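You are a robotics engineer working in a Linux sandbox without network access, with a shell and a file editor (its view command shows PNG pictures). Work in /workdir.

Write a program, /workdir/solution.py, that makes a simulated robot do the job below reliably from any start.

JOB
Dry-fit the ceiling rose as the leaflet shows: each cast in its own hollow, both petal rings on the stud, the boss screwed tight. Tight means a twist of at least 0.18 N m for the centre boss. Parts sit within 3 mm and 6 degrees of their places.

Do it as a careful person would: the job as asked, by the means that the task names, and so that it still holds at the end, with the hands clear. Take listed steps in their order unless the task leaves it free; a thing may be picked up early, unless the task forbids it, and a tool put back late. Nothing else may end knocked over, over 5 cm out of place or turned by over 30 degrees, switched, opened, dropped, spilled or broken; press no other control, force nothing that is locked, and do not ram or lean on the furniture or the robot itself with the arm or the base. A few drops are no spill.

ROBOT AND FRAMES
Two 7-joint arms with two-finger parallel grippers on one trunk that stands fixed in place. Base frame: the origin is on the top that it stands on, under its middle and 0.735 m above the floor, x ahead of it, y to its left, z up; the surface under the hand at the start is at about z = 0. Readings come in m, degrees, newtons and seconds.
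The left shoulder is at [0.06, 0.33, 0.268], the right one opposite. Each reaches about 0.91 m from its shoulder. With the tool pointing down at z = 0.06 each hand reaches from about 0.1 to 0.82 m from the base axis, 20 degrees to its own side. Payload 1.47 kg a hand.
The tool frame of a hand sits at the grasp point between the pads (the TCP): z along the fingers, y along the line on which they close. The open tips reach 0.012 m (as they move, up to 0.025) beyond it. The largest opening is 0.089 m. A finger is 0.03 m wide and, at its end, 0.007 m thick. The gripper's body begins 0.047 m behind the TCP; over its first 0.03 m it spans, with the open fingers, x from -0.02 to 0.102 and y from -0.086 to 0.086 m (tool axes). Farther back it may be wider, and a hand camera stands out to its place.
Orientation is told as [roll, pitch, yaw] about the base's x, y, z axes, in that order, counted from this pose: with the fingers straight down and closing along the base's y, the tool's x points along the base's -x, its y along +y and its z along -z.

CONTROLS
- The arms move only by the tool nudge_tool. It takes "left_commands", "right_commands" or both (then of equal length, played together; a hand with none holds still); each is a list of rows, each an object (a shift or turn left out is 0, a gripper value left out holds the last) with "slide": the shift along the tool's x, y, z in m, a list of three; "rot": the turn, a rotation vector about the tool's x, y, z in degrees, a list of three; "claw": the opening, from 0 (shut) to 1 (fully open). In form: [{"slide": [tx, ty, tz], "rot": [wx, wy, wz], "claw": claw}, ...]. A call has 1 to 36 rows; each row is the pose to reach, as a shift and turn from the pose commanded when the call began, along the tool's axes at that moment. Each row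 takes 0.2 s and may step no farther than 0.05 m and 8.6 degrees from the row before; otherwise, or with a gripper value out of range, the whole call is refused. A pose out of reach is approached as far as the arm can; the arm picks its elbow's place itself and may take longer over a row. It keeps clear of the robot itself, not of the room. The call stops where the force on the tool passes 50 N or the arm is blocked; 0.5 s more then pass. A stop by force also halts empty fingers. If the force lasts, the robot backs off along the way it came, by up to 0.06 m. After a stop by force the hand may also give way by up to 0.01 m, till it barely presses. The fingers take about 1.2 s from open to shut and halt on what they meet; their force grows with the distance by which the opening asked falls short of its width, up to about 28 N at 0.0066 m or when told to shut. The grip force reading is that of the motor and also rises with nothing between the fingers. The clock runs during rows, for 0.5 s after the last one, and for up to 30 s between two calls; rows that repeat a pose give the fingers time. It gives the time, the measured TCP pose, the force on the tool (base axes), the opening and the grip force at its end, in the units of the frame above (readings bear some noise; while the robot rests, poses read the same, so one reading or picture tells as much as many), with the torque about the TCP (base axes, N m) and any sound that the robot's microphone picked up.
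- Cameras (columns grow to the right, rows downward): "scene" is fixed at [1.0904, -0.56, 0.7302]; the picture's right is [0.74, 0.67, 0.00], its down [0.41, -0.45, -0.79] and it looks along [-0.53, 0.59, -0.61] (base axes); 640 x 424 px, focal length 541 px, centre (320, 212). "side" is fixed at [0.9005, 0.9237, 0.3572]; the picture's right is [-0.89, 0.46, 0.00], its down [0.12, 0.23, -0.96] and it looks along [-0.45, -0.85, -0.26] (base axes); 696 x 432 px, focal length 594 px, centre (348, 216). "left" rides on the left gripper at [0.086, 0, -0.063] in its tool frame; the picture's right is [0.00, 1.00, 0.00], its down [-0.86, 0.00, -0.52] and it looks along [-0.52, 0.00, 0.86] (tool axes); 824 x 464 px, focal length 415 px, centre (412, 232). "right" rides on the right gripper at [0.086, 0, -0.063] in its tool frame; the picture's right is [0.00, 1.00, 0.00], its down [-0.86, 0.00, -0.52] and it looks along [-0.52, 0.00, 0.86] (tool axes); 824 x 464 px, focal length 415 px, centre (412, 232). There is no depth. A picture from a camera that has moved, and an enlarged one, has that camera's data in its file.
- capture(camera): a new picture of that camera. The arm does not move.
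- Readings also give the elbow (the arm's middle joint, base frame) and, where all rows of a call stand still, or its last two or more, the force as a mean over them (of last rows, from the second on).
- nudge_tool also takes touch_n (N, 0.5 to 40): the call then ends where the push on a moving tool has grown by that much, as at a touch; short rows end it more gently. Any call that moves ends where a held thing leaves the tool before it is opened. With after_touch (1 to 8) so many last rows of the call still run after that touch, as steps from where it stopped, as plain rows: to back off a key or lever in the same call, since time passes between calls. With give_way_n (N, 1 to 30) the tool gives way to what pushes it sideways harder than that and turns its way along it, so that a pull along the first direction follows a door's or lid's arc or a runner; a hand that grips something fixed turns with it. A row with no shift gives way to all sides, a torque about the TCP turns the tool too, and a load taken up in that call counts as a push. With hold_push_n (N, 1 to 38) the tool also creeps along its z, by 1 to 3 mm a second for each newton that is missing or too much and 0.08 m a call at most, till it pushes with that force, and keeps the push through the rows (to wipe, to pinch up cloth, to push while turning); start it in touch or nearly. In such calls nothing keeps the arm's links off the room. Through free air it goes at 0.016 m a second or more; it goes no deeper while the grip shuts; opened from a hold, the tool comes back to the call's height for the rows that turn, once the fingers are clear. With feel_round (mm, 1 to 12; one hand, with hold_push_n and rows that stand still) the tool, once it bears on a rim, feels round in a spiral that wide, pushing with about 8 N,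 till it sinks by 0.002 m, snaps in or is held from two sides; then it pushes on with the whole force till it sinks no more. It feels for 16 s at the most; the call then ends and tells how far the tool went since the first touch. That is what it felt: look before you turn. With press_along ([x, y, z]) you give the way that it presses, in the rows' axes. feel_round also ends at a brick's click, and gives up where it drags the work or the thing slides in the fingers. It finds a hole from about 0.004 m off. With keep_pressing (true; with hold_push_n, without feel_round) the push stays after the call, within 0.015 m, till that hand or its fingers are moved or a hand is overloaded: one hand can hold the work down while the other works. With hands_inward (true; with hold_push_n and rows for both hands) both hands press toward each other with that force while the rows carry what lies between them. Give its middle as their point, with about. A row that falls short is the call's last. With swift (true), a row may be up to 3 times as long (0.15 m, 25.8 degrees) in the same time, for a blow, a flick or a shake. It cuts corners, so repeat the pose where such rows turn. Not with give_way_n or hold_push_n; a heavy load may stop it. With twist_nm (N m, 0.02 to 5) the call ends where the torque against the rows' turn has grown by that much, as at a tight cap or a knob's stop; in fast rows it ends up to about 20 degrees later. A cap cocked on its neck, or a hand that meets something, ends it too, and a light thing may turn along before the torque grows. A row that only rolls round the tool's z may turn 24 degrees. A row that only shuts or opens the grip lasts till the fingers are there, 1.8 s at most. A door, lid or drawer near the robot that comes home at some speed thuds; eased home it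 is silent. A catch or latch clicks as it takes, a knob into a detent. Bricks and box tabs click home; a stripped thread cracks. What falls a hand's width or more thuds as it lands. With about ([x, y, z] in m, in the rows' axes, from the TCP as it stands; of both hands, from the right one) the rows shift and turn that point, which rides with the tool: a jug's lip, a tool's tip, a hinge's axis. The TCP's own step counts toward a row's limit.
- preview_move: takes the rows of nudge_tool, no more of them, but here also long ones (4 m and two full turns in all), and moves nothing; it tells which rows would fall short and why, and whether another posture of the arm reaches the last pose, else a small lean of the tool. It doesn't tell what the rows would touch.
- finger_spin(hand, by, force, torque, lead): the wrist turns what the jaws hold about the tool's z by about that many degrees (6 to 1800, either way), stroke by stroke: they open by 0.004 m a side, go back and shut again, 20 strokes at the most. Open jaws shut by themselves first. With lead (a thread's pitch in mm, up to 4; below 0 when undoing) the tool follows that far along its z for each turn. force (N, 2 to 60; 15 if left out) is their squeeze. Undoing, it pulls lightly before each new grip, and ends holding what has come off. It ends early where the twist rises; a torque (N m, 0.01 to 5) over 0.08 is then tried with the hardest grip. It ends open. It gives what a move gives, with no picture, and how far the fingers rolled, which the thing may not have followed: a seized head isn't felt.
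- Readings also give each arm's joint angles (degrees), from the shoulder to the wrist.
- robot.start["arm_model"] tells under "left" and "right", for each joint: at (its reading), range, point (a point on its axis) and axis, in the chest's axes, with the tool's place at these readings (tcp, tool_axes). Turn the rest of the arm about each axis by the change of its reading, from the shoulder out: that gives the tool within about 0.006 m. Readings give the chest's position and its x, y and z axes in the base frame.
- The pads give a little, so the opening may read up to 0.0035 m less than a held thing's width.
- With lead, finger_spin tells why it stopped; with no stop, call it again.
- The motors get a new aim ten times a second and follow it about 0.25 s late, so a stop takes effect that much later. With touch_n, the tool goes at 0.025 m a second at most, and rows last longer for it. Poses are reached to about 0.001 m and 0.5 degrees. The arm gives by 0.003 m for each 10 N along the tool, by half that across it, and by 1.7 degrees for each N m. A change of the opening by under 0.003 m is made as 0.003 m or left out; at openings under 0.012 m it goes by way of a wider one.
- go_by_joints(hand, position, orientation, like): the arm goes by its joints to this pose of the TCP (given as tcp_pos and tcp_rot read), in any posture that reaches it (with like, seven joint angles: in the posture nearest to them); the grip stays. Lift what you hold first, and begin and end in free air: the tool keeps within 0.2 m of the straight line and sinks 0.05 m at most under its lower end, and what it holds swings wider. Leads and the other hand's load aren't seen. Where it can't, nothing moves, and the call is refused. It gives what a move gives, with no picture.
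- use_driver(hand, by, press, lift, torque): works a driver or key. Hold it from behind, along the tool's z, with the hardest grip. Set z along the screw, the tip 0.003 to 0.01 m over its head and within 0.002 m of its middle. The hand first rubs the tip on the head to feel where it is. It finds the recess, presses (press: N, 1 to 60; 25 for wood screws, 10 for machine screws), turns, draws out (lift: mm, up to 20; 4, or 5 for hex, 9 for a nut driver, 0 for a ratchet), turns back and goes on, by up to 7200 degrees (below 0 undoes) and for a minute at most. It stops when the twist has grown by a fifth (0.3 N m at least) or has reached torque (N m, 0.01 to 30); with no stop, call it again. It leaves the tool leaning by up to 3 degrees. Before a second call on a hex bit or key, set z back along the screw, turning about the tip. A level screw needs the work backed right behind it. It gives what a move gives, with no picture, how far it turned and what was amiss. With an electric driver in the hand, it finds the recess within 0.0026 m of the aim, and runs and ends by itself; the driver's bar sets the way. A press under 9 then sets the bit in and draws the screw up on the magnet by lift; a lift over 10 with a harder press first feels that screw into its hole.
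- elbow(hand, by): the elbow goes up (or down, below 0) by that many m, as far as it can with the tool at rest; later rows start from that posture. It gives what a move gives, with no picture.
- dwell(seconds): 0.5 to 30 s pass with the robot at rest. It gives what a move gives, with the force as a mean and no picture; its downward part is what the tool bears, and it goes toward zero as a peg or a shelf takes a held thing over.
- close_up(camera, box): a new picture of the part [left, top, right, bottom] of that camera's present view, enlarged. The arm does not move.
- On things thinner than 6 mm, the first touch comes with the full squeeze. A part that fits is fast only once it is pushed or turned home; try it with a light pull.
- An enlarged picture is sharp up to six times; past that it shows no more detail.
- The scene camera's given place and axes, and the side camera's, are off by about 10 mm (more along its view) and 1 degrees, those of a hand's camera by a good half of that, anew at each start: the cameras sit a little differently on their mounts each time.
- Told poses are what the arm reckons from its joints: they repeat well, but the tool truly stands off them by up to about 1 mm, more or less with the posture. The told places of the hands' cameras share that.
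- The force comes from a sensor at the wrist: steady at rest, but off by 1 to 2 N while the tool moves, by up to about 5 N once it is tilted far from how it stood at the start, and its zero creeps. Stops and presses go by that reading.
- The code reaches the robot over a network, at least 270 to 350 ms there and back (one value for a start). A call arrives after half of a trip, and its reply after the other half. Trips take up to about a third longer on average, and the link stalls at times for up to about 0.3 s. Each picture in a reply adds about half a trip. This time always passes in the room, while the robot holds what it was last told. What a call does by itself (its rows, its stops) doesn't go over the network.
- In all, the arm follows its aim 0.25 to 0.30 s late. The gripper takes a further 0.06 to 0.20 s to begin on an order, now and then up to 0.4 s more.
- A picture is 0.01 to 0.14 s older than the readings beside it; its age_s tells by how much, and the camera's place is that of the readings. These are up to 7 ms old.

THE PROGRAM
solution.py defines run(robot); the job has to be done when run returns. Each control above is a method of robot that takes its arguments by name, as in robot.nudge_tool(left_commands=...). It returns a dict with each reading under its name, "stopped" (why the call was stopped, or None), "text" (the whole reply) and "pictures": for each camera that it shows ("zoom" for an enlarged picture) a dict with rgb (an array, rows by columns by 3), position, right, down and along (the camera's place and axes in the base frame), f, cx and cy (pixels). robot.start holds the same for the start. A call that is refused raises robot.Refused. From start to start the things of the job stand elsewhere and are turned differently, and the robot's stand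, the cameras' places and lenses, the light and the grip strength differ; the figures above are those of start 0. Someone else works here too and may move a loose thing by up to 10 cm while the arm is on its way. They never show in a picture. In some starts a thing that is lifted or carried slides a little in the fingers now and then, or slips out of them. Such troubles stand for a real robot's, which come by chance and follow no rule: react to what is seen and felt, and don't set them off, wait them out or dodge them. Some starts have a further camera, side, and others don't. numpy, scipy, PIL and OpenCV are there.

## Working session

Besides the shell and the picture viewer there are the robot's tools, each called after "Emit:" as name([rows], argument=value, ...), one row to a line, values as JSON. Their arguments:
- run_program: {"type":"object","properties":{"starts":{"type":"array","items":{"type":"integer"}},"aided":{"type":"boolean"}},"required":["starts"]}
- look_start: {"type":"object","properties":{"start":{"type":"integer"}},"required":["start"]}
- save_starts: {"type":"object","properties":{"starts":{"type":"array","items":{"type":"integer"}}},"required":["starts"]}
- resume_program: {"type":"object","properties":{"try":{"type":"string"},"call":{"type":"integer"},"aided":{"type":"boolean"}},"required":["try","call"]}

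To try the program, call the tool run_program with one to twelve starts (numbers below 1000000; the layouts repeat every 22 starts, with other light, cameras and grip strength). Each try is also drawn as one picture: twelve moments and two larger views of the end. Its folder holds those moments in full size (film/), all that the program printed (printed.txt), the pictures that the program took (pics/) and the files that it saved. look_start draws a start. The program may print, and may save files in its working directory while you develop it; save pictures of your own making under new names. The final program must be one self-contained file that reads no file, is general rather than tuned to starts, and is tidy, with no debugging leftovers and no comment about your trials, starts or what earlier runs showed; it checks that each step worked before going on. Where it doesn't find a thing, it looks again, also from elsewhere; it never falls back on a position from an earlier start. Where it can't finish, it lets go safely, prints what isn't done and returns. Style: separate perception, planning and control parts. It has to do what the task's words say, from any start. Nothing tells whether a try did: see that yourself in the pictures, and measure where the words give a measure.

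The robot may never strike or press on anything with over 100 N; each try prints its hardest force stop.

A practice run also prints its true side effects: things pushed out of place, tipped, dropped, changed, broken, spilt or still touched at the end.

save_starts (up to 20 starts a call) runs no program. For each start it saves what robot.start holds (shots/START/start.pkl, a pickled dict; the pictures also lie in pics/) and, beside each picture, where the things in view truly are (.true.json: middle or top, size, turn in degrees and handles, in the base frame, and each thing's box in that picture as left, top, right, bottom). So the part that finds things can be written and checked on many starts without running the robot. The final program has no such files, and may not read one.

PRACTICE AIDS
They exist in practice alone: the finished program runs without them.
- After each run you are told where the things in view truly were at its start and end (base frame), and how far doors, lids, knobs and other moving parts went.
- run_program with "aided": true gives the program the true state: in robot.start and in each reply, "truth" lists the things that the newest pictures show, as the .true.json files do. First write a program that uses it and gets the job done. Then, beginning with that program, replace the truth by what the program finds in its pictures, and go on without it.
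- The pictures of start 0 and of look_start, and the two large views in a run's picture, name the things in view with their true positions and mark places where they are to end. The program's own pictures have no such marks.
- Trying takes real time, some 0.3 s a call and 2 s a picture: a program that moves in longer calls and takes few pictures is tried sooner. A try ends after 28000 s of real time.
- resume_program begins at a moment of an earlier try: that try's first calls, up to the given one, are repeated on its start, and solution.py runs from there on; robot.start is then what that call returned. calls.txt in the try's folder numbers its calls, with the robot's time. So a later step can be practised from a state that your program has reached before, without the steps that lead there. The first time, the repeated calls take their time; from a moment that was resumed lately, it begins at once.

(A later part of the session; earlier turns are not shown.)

```bash
cd /workdir && cat src/a_geometry.py src/b_shapes.py src/c_vision.py
```

```text
"""Dry-fit a ceiling rose in the leaflet's order: broad leaves, slim leaves, flowers and beaded
borders into their hollows, the large and the small petal ring onto the stud, and the boss tight.

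The file has five parts: geometry and the things' shapes, perception, planning, control, the job.
Lengths are in metres and angles in degrees; a pose is a 4 x 4 matrix in the base frame.
"""
import contextlib
import functools
import itertools
from dataclasses import dataclass, field, replace

import cv2
import numpy as np
from scipy.optimize import least_squares
from scipy.sparse.csgraph import dijkstra
from scipy.spatial.transform import Rotation

# ======================================================================================
# Geometry
# ======================================================================================

MM = 0.001
EX, EY, EZ = np.eye(3)
HANDS = ("left", "right")


def unit(v):
    return v / np.maximum(np.linalg.norm(v, axis=-1, keepdims=True), 1e-12)


def turn(axis, degrees):
    """Rotation matrices about one axis, for one angle or an array of them."""
    x, y, z = axis
    cross = np.array([[0, -z, y], [z, 0, -x], [-y, x, 0]])
    angle = np.radians(np.asarray(degrees, float))[..., None, None]
    return np.eye(3) + np.sin(angle) * cross + (1 - np.cos(angle)) * (cross @ cross)


def make_pose(position=(0, 0, 0), rotation=np.eye(3)):
    position, rotation = np.asarray(position, float), np.asarray(rotation, float)
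    pose = np.zeros(np.broadcast_shapes(position.shape[:-1], rotation.shape[:-2]) + (4, 4))
    pose[..., :3, :3], pose[..., :3, 3], pose[..., 3, 3] = rotation, position, 1
    return pose


def flat_pose(x, y, z, yaw):
    return make_pose(np.stack(np.broadcast_arrays(x, y, z), -1), turn(EZ, yaw))


def inverse(pose):
    back = np.swapaxes(pose[..., :3, :3], -1, -2)
    return make_pose(-(back @ pose[..., :3, 3:])[..., 0], back)


def apply(pose, points):
    """Points (n x 3) carried by a pose, or by each of a stack of poses."""
    return points @ np.swapaxes(pose[..., :3, :3], -1, -2) + pose[..., None, :3, 3]


def shifted(pose, shift):
    moved = np.array(pose)
    moved[..., :3, 3] += shift
    return moved


def twisted(pose, twist, pivot):
    """The pose after a small motion: a shift, and a turn (radians) about the pivot."""
    rotation = Rotation.from_rotvec(twist[3:]).as_matrix()
    return make_pose(pivot + twist[:3] - rotation @ pivot, rotation) @ pose


def rotation_vector(rotation):
    return Rotation.from_matrix(rotation).as_rotvec()


def angle_between(a, b):
    return np.degrees(np.arccos(np.clip(np.sum(unit(a) * unit(b), -1), -1, 1)))


def tilt_of(pose):
    return angle_between(pose[..., :3, 2], EZ)


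def yaw_of(pose):
    return np.degrees(np.arctan2(pose[..., 1, 0], pose[..., 0, 0]))


def close_poses(poses, pose, distance, degrees):
    """Whether poses lie within a distance and a turn of a pose."""
    cosine = (np.sum(poses[..., :3, :3] * pose[:3, :3], (-1, -2)) - 1) / 2
    return (np.linalg.norm(poses[..., :3, 3] - pose[:3, 3], axis=-1) < distance) & (cosine > np.cos(np.radians(degrees)))


def arc(radius, degrees):
    angle = np.radians(degrees)
    return radius * np.stack([np.cos(angle), np.sin(angle)], -1)


def circle(radius, count=36):
    return arc(radius, np.arange(count) * 360 / count)


def at_height(outline, z):
    return np.c_[outline, np.broadcast_to(z, len(outline))]


def box_corners(low, high):
    return np.array(list(itertools.product(*zip(low, high))), float)


def box_distance(points, low, high):
    """Signed distance of points from a box along the axes."""
    outside = np.maximum(np.asarray(low) - points, points - np.asarray(high))
    return np.linalg.norm(np.maximum(outside, 0), axis=-1) + np.minimum(outside.max(-1), 0)



# ======================================================================================
# The things' shapes (drawn in millimetres)
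# ======================================================================================

MAT_TOP = 9 * MM
PLATE_TOP = 26 * MM
PLATE_RADIUS = 155 * MM
HOLLOW_DEPTH = 5 * MM
STUD_HEIGHT = 40 * MM
THREAD_PITCH = 1 * MM
THREAD_TURNS = 4
MAT_SIZE = np.array([0.36, 0.90])
LEAFLET_SIZE = np.array([0.30, 0.41])
LEAFLET_LEAN = 30


def along_segments(starts, ends, spacing):
    """Points spread over segments, the segments' directions there, and their numbers."""
    counts = np.maximum(1, np.round(np.linalg.norm(ends - starts, axis=1) / spacing)).astype(int)
    which = np.repeat(np.arange(len(starts)), counts)
    share = np.concatenate([(np.arange(count) + 0.5) / count for count in counts])
    steps = (ends - starts)[which]
    return starts[which] + share[:, None] * steps, unit(steps), which


@dataclass
class Edges:
    """Edge points of a thing in its own frame. Contrast is positive where the side to the
    left of the tangent is the brighter one, and near 0 where that can't be foretold."""
    points: np.ndarray
    tangents: np.ndarray
    contrast: np.ndarray
    trust: np.ndarray


class Sheet:
    """A flat thing, told from what is round it by a tint (weights of red, green and blue)."""

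    def __init__(self, outlines, tint, spacing):
        corners = [at_height(outline, 0) for outline in outlines]
        ahead = [np.roll(outline, -1, 0) for outline in corners]
        self.points, self.tangents, _ = along_segments(np.vstack(corners), np.vstack(ahead), spacing)
        self.inward = np.cross(EZ, self.tangents)
        self.tint = np.array(tint, np.float32)
        self.middle = np.zeros(3)

    def edges(self, pose, eye):
        ones = np.ones(len(self.points))
        return Edges(self.points, self.tangents, ones, ones)


class Solid:
    """A white part, made of lofts: stacks of (outline, height). Its body is known exactly,
    its relief roughly. It stands on z = 0 and points along x."""

    CELL = 0.4 * MM
    STEPS = np.array([1, 1.8, 2.8, 4, 5.5, 7, 9, 12, 15, 19, 24, 30, 38]) * MM
    tint = None

    def __init__(self, name, body, relief=(), hole=0, grip_lines=(), wall=14, petals=0):
        self.name, self.wall, self.petals = name, wall * MM, petals
        self.grip_lines = [(np.array([x, y, 0]) * MM, way, width * MM) for x, y, way, width in grip_lines]
        self.is_round = not grip_lines
        self.likenesses = (petals or 12) if self.is_round else 1  # turns in which it sits alike
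        self.slides = [np.eye(4)]  # moves that leave it looking much the same
        lofts = [np.array([at_height(*level) for level in loft]) * MM for loft in (body, *relief)]
        self.corners = np.vstack([loft.reshape(-1, 3) for loft in lofts])
        self.low, self.high = self.corners.min(0), self.corners.max(0)
        self.middle = (self.low + self.high) / 2
        self.radius = np.linalg.norm(self.corners - self.middle, axis=1).max()
        self._draw_heights(lofts, hole)
        table = [self._loft_edges(loft, 0.3 if k else 1.0) for k, loft in enumerate(lofts)]
        table[1:] = [rows[rows[:, 2] > rows[0, 2] + 0.5 * MM] for rows in table[1:]]
        if hole:
            bore = np.array([at_height(circle(hole * MM, 16)[::-1], z) for z in (0, self.high[2])])
            table.append(self._loft_edges(bore, 1.0))
        table = np.vstack(table)
        self.points, self.tangents, self.left, self.right = np.split(table[:, :12], 4, axis=1)
        self.trust = table[:, 12]
        self.crease = (angle_between(self.left, self.right) > 60) & (self.trust == 1)
        self.skin, self.skin_normals = self._spread_over_skin()
        self.petal_rings = [(share * self.high[0], self.high[2] - 1.5 * MM) for share in (0.5, 0.6, 0.7)]
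        outside = np.vstack([self.points, self.corners])
        self.shell = outside[np.unique(np.round(outside / (7 * MM)), axis=0, return_index=True)[1]]

    @staticmethod
    def _loft_edges(rings, trust):
        """Rows of point, tangent, the normals of the faces left and right of it, and trust."""
        ahead = np.roll(rings, -1, 1)
        walls = unit(np.cross(ahead[1:] - rings[:-1], rings[1:] - ahead[:-1]))
        cap = np.broadcast_to(EZ, walls[:1].shape)
        starts, ends, left, right = (np.concatenate(pieces).reshape(-1, 3) for pieces in (
            (rings, rings[:-1]), (ahead, rings[1:]),
            (walls, cap, np.roll(walls, 1, 1)), (-cap, walls, walls)))
        points, tangents, which = along_segments(starts, ends, 2 * MM)
        return np.c_[points, tangents, left[which], right[which], np.full(len(points), trust)]

    def _cells(self, xy):
        return (xy - self.low[:2]) / self.CELL + 3

    def _draw_heights(self, lofts, hole):
        self.heights = np.zeros((self._cells(self.high[:2])[::-1] + 4).astype(int), np.float32)
        slices = [a + (b - a) * share for loft in lofts for a, b in zip(loft, loft[1:])
                  for share in np.linspace(0, 1, 7)]
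        slices.sort(key=lambda ring: ring[0, 2])
        for ring in slices + [at_height(circle(hole * MM), 0)] * bool(hole):
            outline = np.round(self._cells(ring[:, :2]) * 16).astype(np.int32)
            cv2.fillPoly(self.heights, [outline], float(ring[0, 2]), shift=4)
        self.core = cv2.erode(self.heights, np.ones((5, 5))) - 0.4 * MM

    def _spread_over_skin(self):
        """Points all over the surface, with normals as long as the areas that they stand for."""
        stride = int(np.sqrt(np.count_nonzero(self.heights) / 70))
        inside = (self.heights > 0).astype(np.float32)
        smooth = cv2.blur(self.heights, (stride, stride)) / (cv2.blur(inside, (stride, stride)) + 1e-6)
        slope_y, slope_x = np.gradient(smooth, self.CELL)
        rows, columns = (stride * k + stride // 2 for k in np.nonzero(inside[stride // 2::stride, stride // 2::stride]))
        xy = (np.c_[columns, rows] - 3) * self.CELL + self.low[:2]
        area = (stride * self.CELL) ** 2
        tops = np.c_[-slope_x[rows, columns], -slope_y[rows, columns], np.ones(len(xy))] * area
        foot = np.flatnonzero((self.points[:, 2] == 0) & (self.trust == 1))
        length = np.linalg.norm(np.diff(self.points[foot], axis=0), axis=1).clip(0, 4 * MM).mean()
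        foot = foot[::2]
        sides = self.left[foot] * length * self.wall
        points = [at_height(xy, self.heights[rows, columns]), at_height(xy, 0),
                  self.points[foot] + 0.25 * self.wall * EZ, self.points[foot] + 0.75 * self.wall * EZ]
        return np.vstack(points), np.vstack([tops, np.tile(-EZ * area, (len(xy), 1)), sides, sides])

    def _meets_itself(self, points, directions):
        probes = points[:, None] + directions[:, None] * self.STEPS[:, None]
        cells = np.round(self._cells(probes[..., :2])).astype(int)
        rows, columns = self.core.shape
        roof = self.core[cells[..., 1].clip(0, rows - 1), cells[..., 0].clip(0, columns - 1)]
        return ((probes[..., 2] > 0.4 * MM) & (probes[..., 2] < roof)).any(1)

    def edges(self, pose, eye):
        """The outline and the creases that show from the eye, lit from above."""
        to_eye = unit(pose[:3, :3].T @ (eye - pose[:3, 3]) - self.points)
        left, right = (np.sum(face * to_eye, 1) > 0 for face in (self.left, self.right))
        k = np.flatnonzero((left != right) | (left & right & self.crease))
        hidden = self._meets_itself(self.points[k], to_eye[k])
        hidden |= (left != right)[k] & self._meets_itself(self.points[k], -to_eye[k])
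        k = k[~hidden]
        light = [faces[k] * np.clip(1.4 * normals[k] @ pose[2, :3], 0, 1)
                 for faces, normals in ((left, self.left), (right, self.right))]
        return Edges(self.points[k], self.tangents[k], light[0] - light[1], self.trust[k])

    def lowest(self, rotation):
        """How far the part reaches below its origin in these attitudes."""
        return (rotation[..., 2, :] @ self.corners.T).min(-1)


def leaf_outline(xs, half_widths):
    side = np.c_[xs, half_widths]
    return np.vstack([side * [1, -1], side[::-1]])


def band_outline(inner, outer, half_angle):
    angles = np.linspace(-half_angle, half_angle, 17)
    return np.vstack([arc(outer, angles), arc(inner, angles[::-1])])


def turned_shape(profile, count=36, centre=(0, 0)):
    return [(circle(radius, count) + centre, z) for radius, z in profile]


def leaf(name, outline, pillow, grip_x):
    length, width = np.ptp(outline, axis=0)
    relief = [(outline * scale, z) for *scale, z in pillow]
    return Solid(name, [(outline, 0), (outline, 14)], [relief],
                 grip_lines=[(grip_x, 0, 90, width), (0, 0, 0, length)])


def petal_ring(name, radius, hub, petals):
    relief = turned_shape([(radius - 1.5, 8), (radius - 4, 10.5), (0.68 * radius, 12), (hub, 12)])
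    return Solid(name, turned_shape([(radius, 0), (radius, 8)], 48),
                 [relief, turned_shape([(hub, 11), (hub, 13)], 24)], hole=3.6, wall=8, petals=petals)


def beaded_border():
    outline = band_outline(126, 144, 32) - (135, 0)
    bead = [(5.8, 14), (5.1, 17), (3.3, 19), (1, 20)]
    beads = [turned_shape(bead, 10, centre - (135, 0)) for centre in arc(135, (np.arange(12) - 5.5) * 64 / 12)]
    lines = [(*(arc(134.55, angle) - (135, 0)), angle, 18.9) for angle in (0, -8, 8, -16, 16, -25, 25)]
    border = Solid("beaded border", [(outline, 0), (outline, 14)], beads, grip_lines=lines)
    border.slides = [flat_pose(*(arc(135 * MM, angle) - (135 * MM, 0)), 0, angle) for angle in (0, -3, 3, -6, 6)]
    border.trust *= np.where(border.trust < 1, 0.4, np.where(np.abs(border.tangents[:, 0]) > 0.8, 4, 1))
    return border


BROAD_LEAF = leaf("broad leaf", leaf_outline([-37, -29.8, -10.4, 5.8, 22.4, 37], [7.5, 11.4, 19.3, 21, 15.1, 2.2]),
                  [(1, 1, 14), (0.92, 0.78, 17), (0.55, 0.4, 20)], 2)
SLIM_LEAF = leaf("slim leaf", leaf_outline([-26, -20.5, -7.4, 4.2, 16, 26], [3.8, 5.9, 9.66, 10.5, 7.5, 1.1]),
                 [(1, 1, 14), (0.86, 0.8, 17.5), (0.45, 0.5, 20.3)], 1)
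FLOWER = Solid("flower", turned_shape([(15, 0), (15, 14)]),
               [turned_shape([(14, 14), (12.5, 16.3), (9, 18), (2, 19)], 24)], petals=6)
BORDER = beaded_border()
LARGE_RING = petal_ring("large petal ring", 29, 12.2, 12)
SMALL_RING = petal_ring("small petal ring", 20, 8.4, 8)
BOSS = Solid("boss", turned_shape([(13.1, 0), (13.7, 3), (13.6, 13), (12.7, 18), (10, 23), (6.5, 27),
                                   (3.5, 29), (0.5, 30)], 24), wall=17)

QUARTERS = np.arange(4) * 90
SEATS = {  # in the plate's frame, in the order of the leaflet's steps
    BROAD_LEAF: flat_pose(*arc(76 * MM, QUARTERS).T, -HOLLOW_DEPTH, QUARTERS),
    SLIM_LEAF: flat_pose(*arc(73 * MM, QUARTERS + 45).T, -HOLLOW_DEPTH, QUARTERS + 45),
    FLOWER: flat_pose(*arc(131 * MM, QUARTERS + 45).T, -HOLLOW_DEPTH, QUARTERS + 45),
    BORDER: flat_pose(*arc(135 * MM, QUARTERS).T, -HOLLOW_DEPTH, QUARTERS),
    LARGE_RING: flat_pose(0, 0, 1 * MM, 0)[None],
    SMALL_RING: flat_pose(0, 0, 15 * MM, 0)[None],
    BOSS: flat_pose(0, 0, 29 * MM + THREAD_TURNS * THREAD_PITCH, 0)[None],  # where it meets the thread
}


def plate_sheet():
    hollows = [
        (leaf_outline([38.2, 48.8, 65, 82, 99, 113.6], [7.9, 13.5, 20, 21.8, 15.7, 2.6]), 0),
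        (leaf_outline([46.2, 56.8, 65.7, 77.2, 89.3, 99.5], [4.5, 8, 10.5, 11.3, 8.2, 1.5]), 45),
        (circle(15.8, 24) + (131, 0), 45),
        (band_outline(125.2, 144.8, 32.32), 0)]
    outlines = [outline[::-1] @ turn(EZ, angle + quarter)[:2, :2].T * MM
                for outline, angle in hollows for quarter in QUARTERS]
    return Sheet([circle(PLATE_RADIUS, 120), *outlines], (-0.3, 0, 1), 6 * MM)


def rectangle(size):
    return np.array([[-1, -1], [1, -1], [1, 1], [-1, 1]]) * size / 2


PLATE = plate_sheet()
MAT = Sheet([rectangle(MAT_SIZE)[::-1]], (1, 0, -0.7), 12 * MM)
LEAFLET = Sheet([rectangle(LEAFLET_SIZE)], (-0.3, 0, 1), 8 * MM)


# ======================================================================================
# Perception: pictures, and fitting a shape to them
# ======================================================================================

FULL_OPENING = 0.0887
CAMERA_IN_TOOL = make_pose((0.086, 0, -0.063), turn(EY, -31.17) @ turn(EZ, 90))


def fingertip(opening):
    """How far the fingertips reach beyond the TCP; they swing on links as they close."""
    open_angle = np.radians(40.15)
    angle = np.arcsin(np.sin(open_angle) - (FULL_OPENING - opening) / 0.11)
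    return 0.0124 + 0.055 * (np.cos(angle) - np.cos(open_angle))


def finger_boxes(opening):
    """The fingers and their links as boxes (low and high corner) in the tool frame."""
    tip, half = fingertip(opening), opening / 2
    one = np.array([[(-0.015, half, tip - 0.010), (0.015, half + 0.007, tip)],
                    [(-0.015, half, tip - 0.042), (0.015, half + 0.013, tip - 0.010)],
                    [(-0.020, half, -0.070), (0.020, half + 0.034, tip - 0.040)]])
    other = one * (1, -1, 1)
    other[:, :, 1] = other[:, ::-1, 1]
    return np.vstack([one, other])


class View:
    """One picture, with the camera's pose and, for a hand's camera, the fingers in the way."""

    def __init__(self, picture, mount_error=np.eye(4), tool=None, opening=FULL_OPENING):
        axes = Rotation.from_matrix(np.c_[picture["right"], picture["down"], picture["along"]])
        self.told = make_pose(picture["position"], axes.as_matrix())
        self.pose = self.told @ mount_error
        self.f, self.centre = picture["f"], np.array([picture["cx"], picture["cy"]]) - 0.5
        self.levels = [cv2.GaussianBlur(np.asarray(picture["rgb"], np.float32), (0, 0), 0.7)]
        self.size = np.array(self.levels[0].shape[1::-1])
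        self.tool, self.opening = tool, opening

    @property
    def eye(self):
        return self.pose[:3, 3]

    def project(self, points):
        """Pixels and depths of points."""
        local = (points - self.eye) @ self.pose[:3, :3]
        depth = np.maximum(local[..., 2], 1e-3)
        return local[..., :2] / depth[..., None] * self.f + self.centre, depth

    def rays(self, pixels):
        flat = (np.asarray(pixels, float) - self.centre) / self.f
        return flat @ self.pose[:3, :2].T + self.pose[:3, 2]

    def on_level(self, pixels, z):
        rays = self.rays(pixels)
        return self.eye + rays * ((z - self.eye[2]) / np.minimum(rays[..., 2], -1e-3))[..., None]

    def colours(self, pixels, level=0):
        """Colours at an (n x m x 2) array of pixels, from a picture halved so many times."""
        while len(self.levels) <= level:
            self.levels.append(cv2.pyrDown(self.levels[-1]))
        where = (pixels / 2 ** level).clip(-9, 9999).astype(np.float32)
        return cv2.remap(self.levels[level], where, None, cv2.INTER_LINEAR, borderMode=cv2.BORDER_REPLICATE)

    def frames(self, pixels, margin=2):
        return np.all((pixels > margin) & (pixels < self.size - 1 - margin), -1)

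    def shows(self, points):
        """Which points lie in the picture and not behind the hand's own fingers."""
        seen = self.frames(self.project(points)[0])
        if self.tool is not None:
            seen &= ~behind_fingers(apply(inverse(self.tool), self.eye[None])[0],
                                    apply(inverse(self.tool), points), self.opening)
        return seen

    def cover(self, parts):
        """A mask of the pixels that these parts take up, with a rim to spare."""
        mask = np.zeros(self.size[::-1], np.uint8)
        for part in parts:
            pixels, depth = self.project(apply(part.pose, part.shape.skin))
            for pixel, radius in zip(pixels[depth > 0.03], 4.5 * MM * self.f / depth[depth > 0.03]):
                cv2.circle(mask, np.round(pixel).astype(int), int(radius), 1, -1)
        return mask


def behind_fingers(eye, points, opening):
    """Whether the sight lines from an eye to points (tool frame) pass through a finger."""
    boxes = finger_boxes(opening + 2 * MM) + np.array([[-1, 0, -1], [1, 0, 1]]) * 2 * MM
    crossing = (boxes - eye) / (points - eye + 1e-9)[..., None, None, :]
    enters, leaves = crossing.min(-2).max(-1), crossing.max(-2).min(-1)
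    return np.any((enters < leaves) & (enters < 1), -1)


def tinted(colours, tint):
    """One channel: by the tint's weights, or without one the whiteness."""
    return colours.min(-1) if tint is None else colours @ tint


@dataclass
class Sightings:
    """Where a picture shows a shape's edges, across their expected places."""
    points: np.ndarray
    across: np.ndarray
    offset: np.ndarray
    pixel: np.ndarray
    strength: np.ndarray
    weight: np.ndarray
    sure: np.ndarray


def sight_edges(view, shape, pose, reach, mask, trust=1.0):
    """Look for each edge point of the shape within a reach of where the pose puts it."""
    edges = shape.edges(pose, view.eye)
    points = apply(pose, edges.points)
    pixels, depth = view.project(points)
    k = np.flatnonzero(view.shows(points))
    k = k[mask[tuple(np.round(pixels[k]).astype(int).T[::-1])] == 0]
    if len(k) < 5:
        return None
    points, pixels, depth, contrast = points[k], pixels[k], depth[k], edges.contrast[k]
    run = view.project(points + 1e-4 * edges.tangents[k] @ pose[:3, :3].T)[0] - pixels
    length = np.linalg.norm(run, axis=1) * depth / view.f / 1e-4
    left = unit(run[:, ::-1] * (1, -1))

    span = np.maximum(reach * view.f / depth, 1.5)
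    level = int(np.clip(np.ceil(np.log2(np.median(span) / 6)), 0, 4))
    stride = 2 ** level / 2
    count = int(np.ceil(np.median(span) / stride)) + 3
    steps = np.arange(-count, count + 1) * stride
    colours = view.colours(pixels[:, None] + steps[:, None] * left[:, None], level)
    values = tinted(colours, shape.tint)
    sure = np.abs(contrast) > 0.3
    rise = np.where(sure[:, None], (values[:, 4:] - values[:, :-4]) * np.sign(contrast)[:, None],
                    np.linalg.norm(colours[:, 4:] - colours[:, :-4], axis=-1))
    rise /= np.maximum(values[:, 4:], values[:, :-4]).clip(0) + 15
    steps = steps[2:-2]
    peaks = (rise[:, 1:-1] >= rise[:, :-2]) & (rise[:, 1:-1] > rise[:, 2:])
    merit = peaks * rise[:, 1:-1].clip(0) * np.exp(-0.5 * (steps[1:-1] / span[:, None]) ** 2)
    best, rows = merit.argmax(1) + 1, np.arange(len(k))
    before, peak, after = (rise[rows, best + shift] for shift in (-1, 0, 1))
    offset = steps[best] + stride * (0.5 * (before - after) / np.minimum(before - 2 * peak + after, -1e-6)).clip(-1, 1)
    strength = np.where(merit.max(1) > 0, (peak / 0.22).clip(0, 1), 0)

    flat = (pixels - view.centre) / view.f
    across = np.c_[left, -np.sum(left * flat, 1)] @ view.pose[:3, :3].T
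    weight = trust * edges.trust[k] * length * np.where(sure, 1, 0.3)
    return Sightings(points, across, offset * depth / view.f, depth / view.f, strength, weight, sure)


@dataclass
class Fit:
    pose: np.ndarray
    score: float = 0.0
    count: float = 0.0
    information: np.ndarray = None


def twist_between(start, end, pivot):
    """The shift of the pivot and the turn (radians) that lead from one pose to the other."""
    motion = end @ inverse(start)
    return np.r_[apply(motion, pivot[None])[0] - pivot, rotation_vector(motion[:3, :3])]


def fit_shape(shape, pose, views, reach, slack, axes=np.eye(3), in_front=(), riders=()):
    """Move a shape till its edges lie on the pictures' edges. They are sought within the reach
    at first, then ever closer. Slack tells by how many millimetres and degrees the given pose
    may be off along and about the axes. Riders are parts that sit on the shape with a little play.
    The score is the share of the edges that were found."""
    start = pose
    sigma = np.r_[np.array(slack[:3]) * MM, np.radians(slack[3:])]
    stiffness = np.kron(np.eye(2), axes.T) / sigma[:, None]
    prior = stiffness.T @ stiffness
    hidden = [view.cover(in_front) for view in views]
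    pieces = [(view, shape, np.eye(4), mask | view.cover(riders), 1) for view, mask in zip(views, hidden)]
    pieces += [(view, rider.shape, inverse(pose) @ rider.pose, mask, 0.12) for view, mask in zip(views, hidden)
               for rider in riders if view.shows(rider.middle[None])[0]]
    finest = (0.7 if len(views) == 1 else 1.2) * MM
    reaches = [*np.geomspace(reach, finest, 2 + int(2 * np.log2(reach / finest))), finest]
    for reach in reaches:
        found = [sight_edges(view, piece, pose @ place, reach, mask, trust) for view, piece, place, mask, trust in pieces]
        found = [vars(sightings).values() for sightings in found if sightings is not None]
        if not found:
            return Fit(pose)
        seen = Sightings(*map(np.concatenate, zip(*found)))
        pivot = apply(pose, shape.middle[None])[0]
        slope = np.c_[seen.across, np.cross(seen.points - pivot, seen.across)]
        noise = np.hypot(0.5 * seen.pixel, 0.35 * reach)
        drift = twist_between(start, pose, pivot)
        miss = seen.offset
        for width in (3, 1.5, 1, 1):
            weight = seen.weight * seen.strength ** 2 / (noise ** 2 + (miss / width) ** 2) / 2
            weight /= 1 + (miss / noise / width / 2) ** 2
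            information = slope.T @ (slope * weight[:, None])
            twist = np.linalg.solve(information + prior, slope.T @ (weight * seen.offset) - prior @ drift)
            miss = seen.offset - slope @ twist
        pose = twisted(pose, twist, pivot)
    met = seen.strength * np.exp(-0.5 * (miss / np.hypot(0.7 * seen.pixel, 0.5 * finest)) ** 2)
    share = seen.weight * np.where(seen.sure, 1, 0.3)
    return Fit(pose, share @ met / (share.sum() + 1), seen.weight @ met, information)
```

```bash
cd /workdir && cat src/d_bench.py src/e_parts.py
```

```text
# ======================================================================================
# Perception: the plate, the mat and the leaflet
# ======================================================================================

LEAFLET_ON_FOOT = make_pose(3 * MM * EZ, turn(EY, 90 - LEAFLET_LEAN)) @ make_pose((-LEAFLET_SIZE[0] / 2, 0, 0))
PLATE_RIM = Sheet([circle(PLATE_RADIUS, 60)], PLATE.tint, 1)


@dataclass(eq=False)
class Part:
    shape: Solid
    pose: np.ndarray
    score: float = 1.0
    seat: int = None
    sighting: View = None

    @property
    def middle(self):
        return apply(self.pose, self.shape.middle[None])[0]


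@dataclass
class Bench:
    """What is known of the table: where the fixtures are, to within a doubt, and the parts."""
    plate: np.ndarray
    mat: np.ndarray
    leaflet: np.ndarray
    doubt: float
    parts: list = field(default_factory=list)

    def ground(self, points, spread=0.0):
        """The height of the table, mat or plate under points, the last two grown by a spread."""
        return np.where(self.over_plate(points, spread), PLATE_TOP, np.where(self.over_mat(points, spread), MAT_TOP, 0))

    def over_mat(self, points, spread=0.0):
        return np.all(np.abs((points - self.mat[:3, 3]) @ self.mat[:3, :2]) < MAT_SIZE / 2 + spread, -1)

    def over_plate(self, points, spread=0.0):
        return np.linalg.norm(points[..., :2] - self.plate[:2, 3], axis=-1) < PLATE_RADIUS + spread

    def move_plate(self, plate):
        motion = levelled(plate, PLATE_TOP) @ inverse(self.plate)
        self.plate = motion @ self.plate
        for part in self.parts:
            part.pose = part.pose if part.seat is None else motion @ part.pose

    def seat_pose(self, shape, seat):
        return self.plate @ SEATS[shape][seat]

    def free_seats(self, shape):
        taken = [part.seat for part in self.parts if part.shape is shape]
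        return [seat for seat in range(len(SEATS[shape])) if seat not in taken]

    def loose(self, shape=None):
        return [part for part in self.parts if shape in (None, part.shape) and part.seat is None]

    def seated(self):
        return [part for part in self.parts if part.seat is not None]

    def others(self, part):
        return [other for other in self.parts if other is not part]


def levelled(pose, z):
    return flat_pose(pose[0, 3], pose[1, 3], z, yaw_of(pose))


def pose_grid(centre, shifts, yaws):
    """Poses shifted level from a centre pose and turned about the vertical through it."""
    x, y, yaw = (values.ravel() for values in np.meshgrid(shifts, shifts, yaws))
    return make_pose(centre[:3, 3] + np.c_[x, y, 0 * x], turn(EZ, yaw) @ centre[:3, :3])


def best_sheet_pose(sheet, views, poses, gap):
    """Of many poses, the one that puts the sheet's tint inside its outline and none outside."""
    some = slice(None, None, max(1, len(sheet.points) // 150))
    merit = np.zeros(len(poses))
    for view, batch in itertools.product(views, np.array_split(np.arange(len(poses)), 1 + len(poses) // 4000)):
        level = int(np.clip(np.log2(gap * view.f / np.linalg.norm(poses[0, :3, 3] - view.eye)) - 1, 0, 3))
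        sides = [view.project(apply(poses[batch], sheet.points[some] + side * sheet.inward[some]))[0]
                 for side in (gap, -gap)]
        inner, outer = (tinted(view.colours(pixels, level), sheet.tint).clip(0) for pixels in sides)
        step = ((inner - outer) / (np.maximum(inner, outer) + 30)).clip(-0.3, 0.5)
        merit[batch] += np.mean(step * view.frames(sides[0]) * view.frames(sides[1]), 1)
    return poses[merit.argmax()]


def search_sheet(sheet, views, poses, gap):
    pose = best_sheet_pose(sheet, views, poses, gap)
    for size in (gap, gap / 2):
        near = pose_grid(pose, np.linspace(-1.5, 1.5, 7) * size, np.linspace(-1, 1, 9) * size / (2 * MM))
        pose = best_sheet_pose(sheet, views, near, size / 2)
    return pose


def find_plate(view, guess, span, in_front=()):
    """Search the plate within a span of a guess. Of its four like turns, take the guess's."""
    pose = best_sheet_pose(PLATE_RIM, [view], pose_grid(guess, np.arange(-span, span, 0.012), [0]), 12 * MM)
    pose = search_sheet(PLATE, [view], pose_grid(pose, np.linspace(-18, 18, 10) * MM, np.arange(-44, 45, 4)), 5 * MM)
    fit = fit_shape(PLATE, pose, [view], 4 * MM, (20, 20, 20, 2, 2, 5), in_front=in_front)
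    return fit if fit.score > 0.45 and fit.count > 100 else None


def find_mat(views, plate):
    poses = pose_grid(levelled(plate, MAT_TOP), np.linspace(-0.048, 0.048, 9), np.arange(0, 180, 3))
    mat = fit_shape(MAT, search_sheet(MAT, views, poses, 10 * MM), views, 6 * MM, (20, 20, 0.3, 0.05, 0.05, 3)).pose
    return flat_pose(*mat[:2, 3], MAT_TOP, yaw_of(mat) + 180 * (mat[:3, 0] @ mat[:3, 3] < 0))


def find_leaflet(views, mat):
    """The leaflet stands behind the mat. Its pose is that of the middle of its lower edge."""
    behind = mat @ make_pose((-MAT_SIZE[0] / 2 - 0.06, 0, -MAT_TOP)) @ LEAFLET_ON_FOOT
    poses = pose_grid(behind, np.linspace(-0.16, 0.16, 29), np.arange(-15, 16, 3))
    fit = fit_shape(LEAFLET, search_sheet(LEAFLET, views, poses, 10 * MM), views, 8 * MM, (20, 20, 1, 0.5, 0.5, 3))
    return levelled(fit.pose @ inverse(LEAFLET_ON_FOOT), 0)


def first_impression(view):
    """The bench roughly, from a camera whose own place is only roughly known."""
    fit = find_plate(view, flat_pose(0.5, 0, PLATE_TOP, 0), 0.45)
    if fit is None:
        return None
    plate = levelled(fit.pose, PLATE_TOP)
    view.pose = plate @ inverse(fit.pose) @ view.pose
    mat = find_mat([view], plate)
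    return Bench(plate, mat, find_leaflet([view], mat), doubt=0.035)


def calibrate_camera(sights):
    """How a hand's camera truly sits on its mount, and where the plate is, from pairs of
    a view with its told pose and the plate as fitted in it."""
    first = levelled(sights[0][1].pose, PLATE_TOP)
    arm_error = np.diag(np.r_[[0.4 * MM] * 3, np.radians([0.06] * 3)] ** 2)
    scales = [np.linalg.cholesky(np.linalg.inv(np.linalg.inv(fit.information) + arm_error)).T for _, fit in sights]
    sigma = np.r_[4 * MM, 4 * MM, 7 * MM, np.radians([0.6] * 3), 0.1, 0.1, 0.5 * MM, np.radians([0.1, 0.1, 10])]

    def unpack(x):
        return twisted(np.eye(4), x[:6], np.zeros(3)), twisted(first, x[6:], first[:3, 3])

    def misses(scaled):
        mount_error, plate = unpack(scaled * sigma)
        rows = [scale @ twist_between(fit.pose, view.told @ inverse(view.told @ mount_error) @ plate, fit.pose[:3, 3])
                for (view, fit), scale in zip(sights, scales)]
        return np.concatenate([*rows, scaled])

    mount_error, plate = unpack(least_squares(misses, np.zeros(12), loss="soft_l1", f_scale=3).x * sigma)
    return mount_error, levelled(plate, PLATE_TOP)


# ======================================================================================
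# Perception: the loose and the seated parts
# ======================================================================================

@dataclass
class Spot:
    """A white patch in a picture, and about where its middle lies."""
    view: View
    outline: np.ndarray
    pixel: np.ndarray
    place: np.ndarray
    sharpness: float

    def __post_init__(self):
        self.area = cv2.contourArea(self.outline)
        self.corner = self.outline.min(0) - 12
        self.mask = np.zeros((self.outline.max(0) + 12 - self.corner)[::-1], np.float32)
        cv2.fillPoly(self.mask, [self.outline - self.corner], 1)

    def holds(self, pixels):
        where = (pixels - self.corner).reshape(-1, pixels.shape[-2], 2).astype(np.float32)
        return cv2.remap(self.mask, where, None, cv2.INTER_LINEAR).reshape(pixels.shape[:-1])

    def looks_like_plaster(self):
        around = cv2.dilate(self.mask, np.ones((21, 21))) - cv2.dilate(self.mask, np.ones((7, 7)))
        inside, outside = (self.view.colours(np.argwhere(mask)[None, ::1 + int(mask.sum()) // 500, ::-1] + self.corner)[0]
                           for mask in (self.mask, around))
        red, _, blue = np.median(inside, 0)
        return 0.55 * red < blue < 1.3 * red and np.median(inside.min(1)) > 1.15 * np.median(outside.min(1))


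def behind_leaflet(bench, eye, point):
    return leaflet_distance(bench, np.linspace(point, eye, 80)).min() < 3 * MM


def white_spots(view, bench):
    """Whole patches of a part's size that are whiter than what is round them, at any brightness."""
    white = np.log(tinted(view.levels[0], None) + 12)
    slope = np.hypot(*np.gradient(cv2.GaussianBlur(white, (0, 0), 1)))
    spots = []
    for level in np.arange(3.7, 5.5, 0.12):
        for outline in cv2.findContours((white > level).astype(np.uint8), cv2.RETR_LIST, cv2.CHAIN_APPROX_NONE)[0]:
            if len(outline) < 40 or cv2.contourArea(outline, oriented=True) > -100:
                continue
            moments, outline = cv2.moments(outline), outline[:, 0]
            pixel = np.array([moments["m10"], moments["m01"]]) / moments["m00"]
            place = view.on_level(pixel, bench.ground(view.on_level(pixel, PLATE_TOP)) + 12 * MM)
            area = moments["m00"] * (view.project(place)[1] / view.f) ** 2
            sharpness = np.percentile(slope[outline[:, 1], outline[:, 0]], 25)
            if 250e-6 < area < 5500e-6 and sharpness > 0.02 and view.frames(outline).all():
                spots.append(Spot(view, outline, pixel, place, sharpness))
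    kept = []
    for spot in sorted(spots, key=lambda spot: -spot.sharpness * np.sqrt(spot.area)):
        if (not any(other.holds(spot.outline[::5]).max() + spot.holds(other.outline[::5]).max() for other in kept)
                and bench.over_mat(spot.place, 0.25) and spot.looks_like_plaster()
                and not behind_leaflet(bench, view.eye, spot.place)):
            kept.append(spot)
    return [spot for spot in kept if view.shows(view.on_level(spot.outline[::3], spot.place[2])).all()]


def shown_skin(shape, rotations, to_eye):
    """The areas of a part's skin that face the eye, and how brightly they are lit from above."""
    normals = shape.skin_normals @ np.swapaxes(rotations, -1, -2)
    return (normals @ to_eye).clip(0), (0.15 + 1.4 * unit(normals)[..., 2]).clip(0, 1)


def overlap(spot, shape, poses):
    """How well a part in these poses accounts for a spot: its lit side in it, and nothing left over."""
    areas, light = shown_skin(shape, poses[..., :3, :3], -spot.view.rays(spot.pixel))
    pixels, depth = spot.view.project(apply(poses, shape.skin))
    inside = spot.holds(pixels) * areas
    filled = np.sum(inside * (spot.view.f / depth) ** 2, -1) / spot.area
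    return np.sum(inside * light, -1) / np.sum(areas * light, -1) * np.minimum(filled, 1)


def resting_poses(spot, shape, bench):
    """Groups of poses in which a part would make this spot: seated, standing, tipped or fallen over."""
    def under_spot(rotations, ground):
        weights = np.prod(shown_skin(shape, rotations, -spot.view.rays(spot.pixel)), 0)
        bright = np.sum(shape.skin @ np.swapaxes(rotations, 1, 2) * weights[..., None], 1) / weights.sum(1)[:, None]
        heights = ground - shape.lowest(rotations) + bright[:, 2]
        return make_pose(spot.view.on_level(np.tile(spot.pixel, (len(heights), 1)), heights) - bright, rotations)

    yaws = turn(EZ, np.arange(0, 360, 10))
    standing, ground = yaws[:1] if shape.is_round else yaws, bench.ground(spot.place)
    yield under_spot(standing, ground)
    for rolls in [[90], [160]] if shape.is_round else [[90, -90], [130, -130], [179]]:
        yield under_spot(np.vstack([yaws @ turn(EX, roll) for roll in rolls]), ground)
    local = apply(inverse(bench.mat), spot.place[None])[0, :2]
    for axis in np.flatnonzero(np.abs(np.abs(local) - MAT_SIZE / 2) < 0.7 * shape.radius):
        edge = np.cross(EZ, bench.mat[:3, axis] * np.sign(local[axis]))
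        yield under_spot(np.vstack([turn(edge, tilt) @ standing for tilt in (10, 22, 34)]), 0)
    if bench.over_plate(spot.place, shape.radius):
        yield bench.plate @ SEATS[shape]
        yield under_spot(turn(EX, 2) @ standing, ground - HOLLOW_DEPTH / 2)


def attitude_gap(shape, poses, pose):
    """By how many degrees poses are turned from a pose; round parts may spin freely."""
    axes = [2] if shape.is_round else [0, 2]
    return np.max([angle_between(poses[..., :3, axis], pose[:3, axis]) for axis in axes], 0)


def odds_of(pose):
    """Parts mostly stand level."""
    return np.interp(tilt_of(pose), [0, 0.5, 45, 60, 180], [1, 0.94, 0.94, 0.9, 0.85])


def plain_bottom(part, view):
    """1 unless the picture shows relief where the part's flat bottom would have to be."""
    if angle_between(part.pose[:3, 2], part.middle - view.eye) > 60:
        return 1
    bottom = part.shape.skin[part.shape.skin[:, 2] == 0]
    pairs = apply(part.pose, bottom[:, None] + at_height(circle(1.2 * MM, 4), 0))
    white = np.log(tinted(view.colours(view.project(pairs)[0]), None) + 12)
    return np.interp(np.median(np.ptp(white, axis=1)), [0.04, 0.1], [1, 0.6])


def turn_to_petals(part, view):
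    """A round part's pose with its x axis along a petal."""
    shape, angles = part.shape, np.arange(0, 360, 2.5)
    rings = apply(part.pose, np.array([at_height(arc(radius, angles), z) for radius, z in shape.petal_rings]))
    white = np.log(tinted(view.colours(view.project(rings)[0]), None) + 12)
    wave = np.sum((white - white.mean()) * view.shows(rings) * np.exp(1j * shape.petals * np.radians(angles)))
    return part.pose @ make_pose(rotation=turn(EZ, np.degrees(np.angle(wave)) / shape.petals))


def witnesses(bench, views, place, count=3):
    """The views that show a place best: from near, from above and from different sides."""
    ring = place + at_height(circle(0.02, 6), 0)
    views = [view for view in views if view.shows(ring).mean() > 0.6 and not behind_leaflet(bench, view.eye, place)]
    to_eye = np.reshape([view.eye - place for view in views], (-1, 3))
    merit = unit(to_eye)[:, 2] ** 2 * [view.f for view in views] / np.linalg.norm(to_eye, axis=1)
    chosen = []
    while len(chosen) < min(count, len(views)):
        chosen.append(merit.argmax())
        merit *= (0.1 + angle_between(to_eye, to_eye[chosen[-1]]) / 25).clip(0, 1)
        merit[chosen] = 0
    return [views[k] for k in chosen]


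def propped(bench, part, others):
    """Whether a part that leans has something to lean on."""
    bottom = apply(part.pose, part.shape.points[part.shape.points[:, 2] == 0])
    under = bench.ground(bottom, 2 * MM)
    on_edge = np.any((under > bottom[:, 2].min() + 2 * MM) & (np.abs(bottom[:, 2] - under) < 3 * MM))
    touching = [other for other in others if box_distance(
        apply(inverse(part.pose) @ other.pose, other.shape.shell), part.shape.low, part.shape.high).min() < 2 * MM]
    return tilt_of(part.pose) > 60 or on_edge or touching or bench.over_plate(part.middle)


def refit(bench, part, views):
    """The part as these views show it, near its pose so far. One that stands level stays so,
    and one that seemed to lean a little may turn out to be level."""
    shape, tilt = part.shape, tilt_of(part.pose)
    near = [other for other in bench.others(part) if other.pose[2, 3] > part.pose[2, 3] - 12 * MM
            and 0.01 < np.linalg.norm(other.middle - part.middle) < other.shape.radius + 0.05]
    levels = np.array([0, MAT_TOP, PLATE_TOP, PLATE_TOP + SEATS[shape][0, 2, 3]])
    level = levels[np.abs(levels - part.pose[2, 3]).argmin()]
    found = []
    for slide in shape.slides:
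        if tilt < 12:
            fit = fit_shape(shape, levelled(part.pose @ slide, level), views, 4 * MM, (5, 5, 0.1, 0.1, 0.1, 10), in_front=near)
            found.append(Part(shape, levelled(fit.pose, level), fit.score))
        if tilt > 0.5:
            fit = fit_shape(shape, part.pose @ slide, views, 4 * MM, (5, 5, 1.5, 8, 8, 10), in_front=near)
            found.append(Part(shape, fit.pose, fit.score * (1 if propped(bench, Part(shape, fit.pose), near) else 0.7)))
    best = max(found, key=lambda option: option.score * odds_of(option.pose) ** 2)
    best.score *= plain_bottom(best, views[0])
    best.sighting = views[0]
    if shape.petals and tilt_of(best.pose) < 45:
        best.pose = turn_to_petals(best, views[0])
    return best


def identify(spot, bench, views):
    """The part that a spot most likely is, or None."""
    guesses = []
    for shape in SEATS:
        for poses in resting_poses(spot, shape, bench):
            merit = overlap(spot, shape, poses) * odds_of(poses)
            for _ in range(4):
                guesses.append(Part(shape, poses[merit.argmax()], merit.max()))
                merit[attitude_gap(shape, poses, guesses[-1].pose) < 40] = 0
    guesses.sort(key=lambda guess: -guess.score)
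    views = [spot.view] + [view for view in witnesses(bench, views, spot.place) if view is not spot.view][:2]
    found = [refit(replace(bench, parts=bench.seated()), guess, views) for guess in guesses[:10] if guess.score > max(0.4, 0.8 * guesses[0].score)]
    for part in found:
        part.score *= odds_of(part.pose) * np.sqrt(overlap(spot, part.shape, part.pose))
    return max(found, key=lambda part: part.score, default=None)


def share_explained(spot, part):
    """The share of a spot that a part covers."""
    areas, _ = shown_skin(part.shape, part.pose[:3, :3], -spot.view.rays(spot.pixel))
    pixels, depth = spot.view.project(apply(part.pose, part.shape.skin))
    return np.sum(spot.holds(pixels) * areas * (spot.view.f / depth) ** 2) / spot.area


def misfit(part, poses):
    """How far a part's foot lies at most from where it would in each of these poses."""
    shape = part.shape
    if shape.is_round:
        lean = np.radians(attitude_gap(shape, poses, part.pose)) * shape.high[0]
        return np.hypot(np.linalg.norm(poses[..., :3, 3] - part.pose[:3, 3], axis=-1), lean)
    foot = shape.corners[shape.corners[:, 2] == 0]
    return np.linalg.norm(apply(poses, foot) - apply(part.pose, foot), axis=-1).max(-1)


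def seat_of(part, plate):
    """The seat that a part is in, or None."""
    misses = misfit(part, plate @ SEATS[part.shape])
    return int(misses.argmin()) if misses.min() < 2.5 * MM else None


def notice_parts(bench, views):
    """Add to the bench the parts that the views show and that it lacks, or has elsewhere."""
    spots = [spot for view in views for spot in white_spots(view, bench)]
    spots.sort(key=lambda spot: np.linalg.norm(spot.view.eye - spot.place) / unit(spot.view.eye - spot.place)[2] ** 2)
    for spot in spots:
        shares = {part: share_explained(spot, part) for part in bench.parts
                  if np.linalg.norm(part.middle - spot.place) < part.shape.radius + 0.1}
        rivals = [part for part, share in shares.items() if share > 0.15]
        explained = sum(shares.values()) > 0.7
        doubtful = any(part.score < 0.65 and part.sighting in views for part in rivals)
        if any(part.seat is not None for part in rivals) or (explained and not doubtful):
            continue
        best = identify(spot, bench, views)
        if best and best.score > max([0.4] + [part.score if explained else 0.6 for part in rivals]):
            bench.parts = [part for part in bench.parts if part not in rivals] + [best]
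            seat = seat_of(best, bench.plate)
            best.seat = seat if seat in bench.free_seats(best.shape) else None


def sight_plate(bench, view, in_front=()):
    """The plate as a close view shows it, so that the camera's small errors drop out."""
    fit = fit_shape(PLATE, bench.plate, [view], 3 * MM, (3, 3, 1, 0.2, 0.2, 1),
                    in_front=[*in_front, *bench.loose()], riders=bench.seated())
    log('plate fit %.2f %.0f' % (fit.score, fit.count))
    return fit.pose if fit.score > 0.4 and fit.count > 15 else None


class InShade:
    """A part under the hand, whose shadow leaves open which side of an edge is the brighter."""
    tint = None

    def __init__(self, shape):
        self.shape, self.middle = shape, shape.middle

    def edges(self, pose, eye):
        edges = self.shape.edges(pose, eye)
        return replace(edges, contrast=0 * edges.contrast, trust=3 * edges.trust)


def sight_held(held, view, slack=(1.5, 0.5, 0.15, 0.7, 0.7, 3)):
    """A part's pose in the tool's frame, near its pose so far."""
    starts = view.tool @ flat_pose(0, 0, 0, [0] if held.shape.is_round else [0, -1.2, 1.2]) @ held.pose
    fits = [fit_shape(InShade(held.shape), start, [view], 2 * MM, slack, view.tool[:3, :3]) for start in starts]
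    best = max(fits, key=lambda fit: fit.score)
    return Part(held.shape, inverse(view.tool) @ best.pose, best.score)


def sits_home(bench, part, views):
    """Whether the views bear out that a part is in its seat."""
    plate = sight_plate(bench, views[0], [part])
    if plate is None:
        return False
    home = plate @ inverse(bench.plate) @ part.pose
    on_stud = len(SEATS[part.shape]) == 1
    above = [other for other in bench.seated() if other.pose[2, 3] > part.pose[2, 3] + MM]
    fit = fit_shape(InShade(part.shape) if on_stud else part.shape, home, views, 3 * MM, (3, 3, 0.3, 0.3, 0.3, 5), in_front=above)
    log('HOME', part.shape.name, tw(home, fit.pose), 'sc %.2f misfit %.1f' % (fit.score, 1000 * misfit(Part(part.shape, fit.pose), home))); mark(views[0], Part(part.shape, fit.pose), plate)
    return fit.score > (0.35 if on_stud else 0.5) and misfit(Part(part.shape, fit.pose), home) < 2.2 * MM
```

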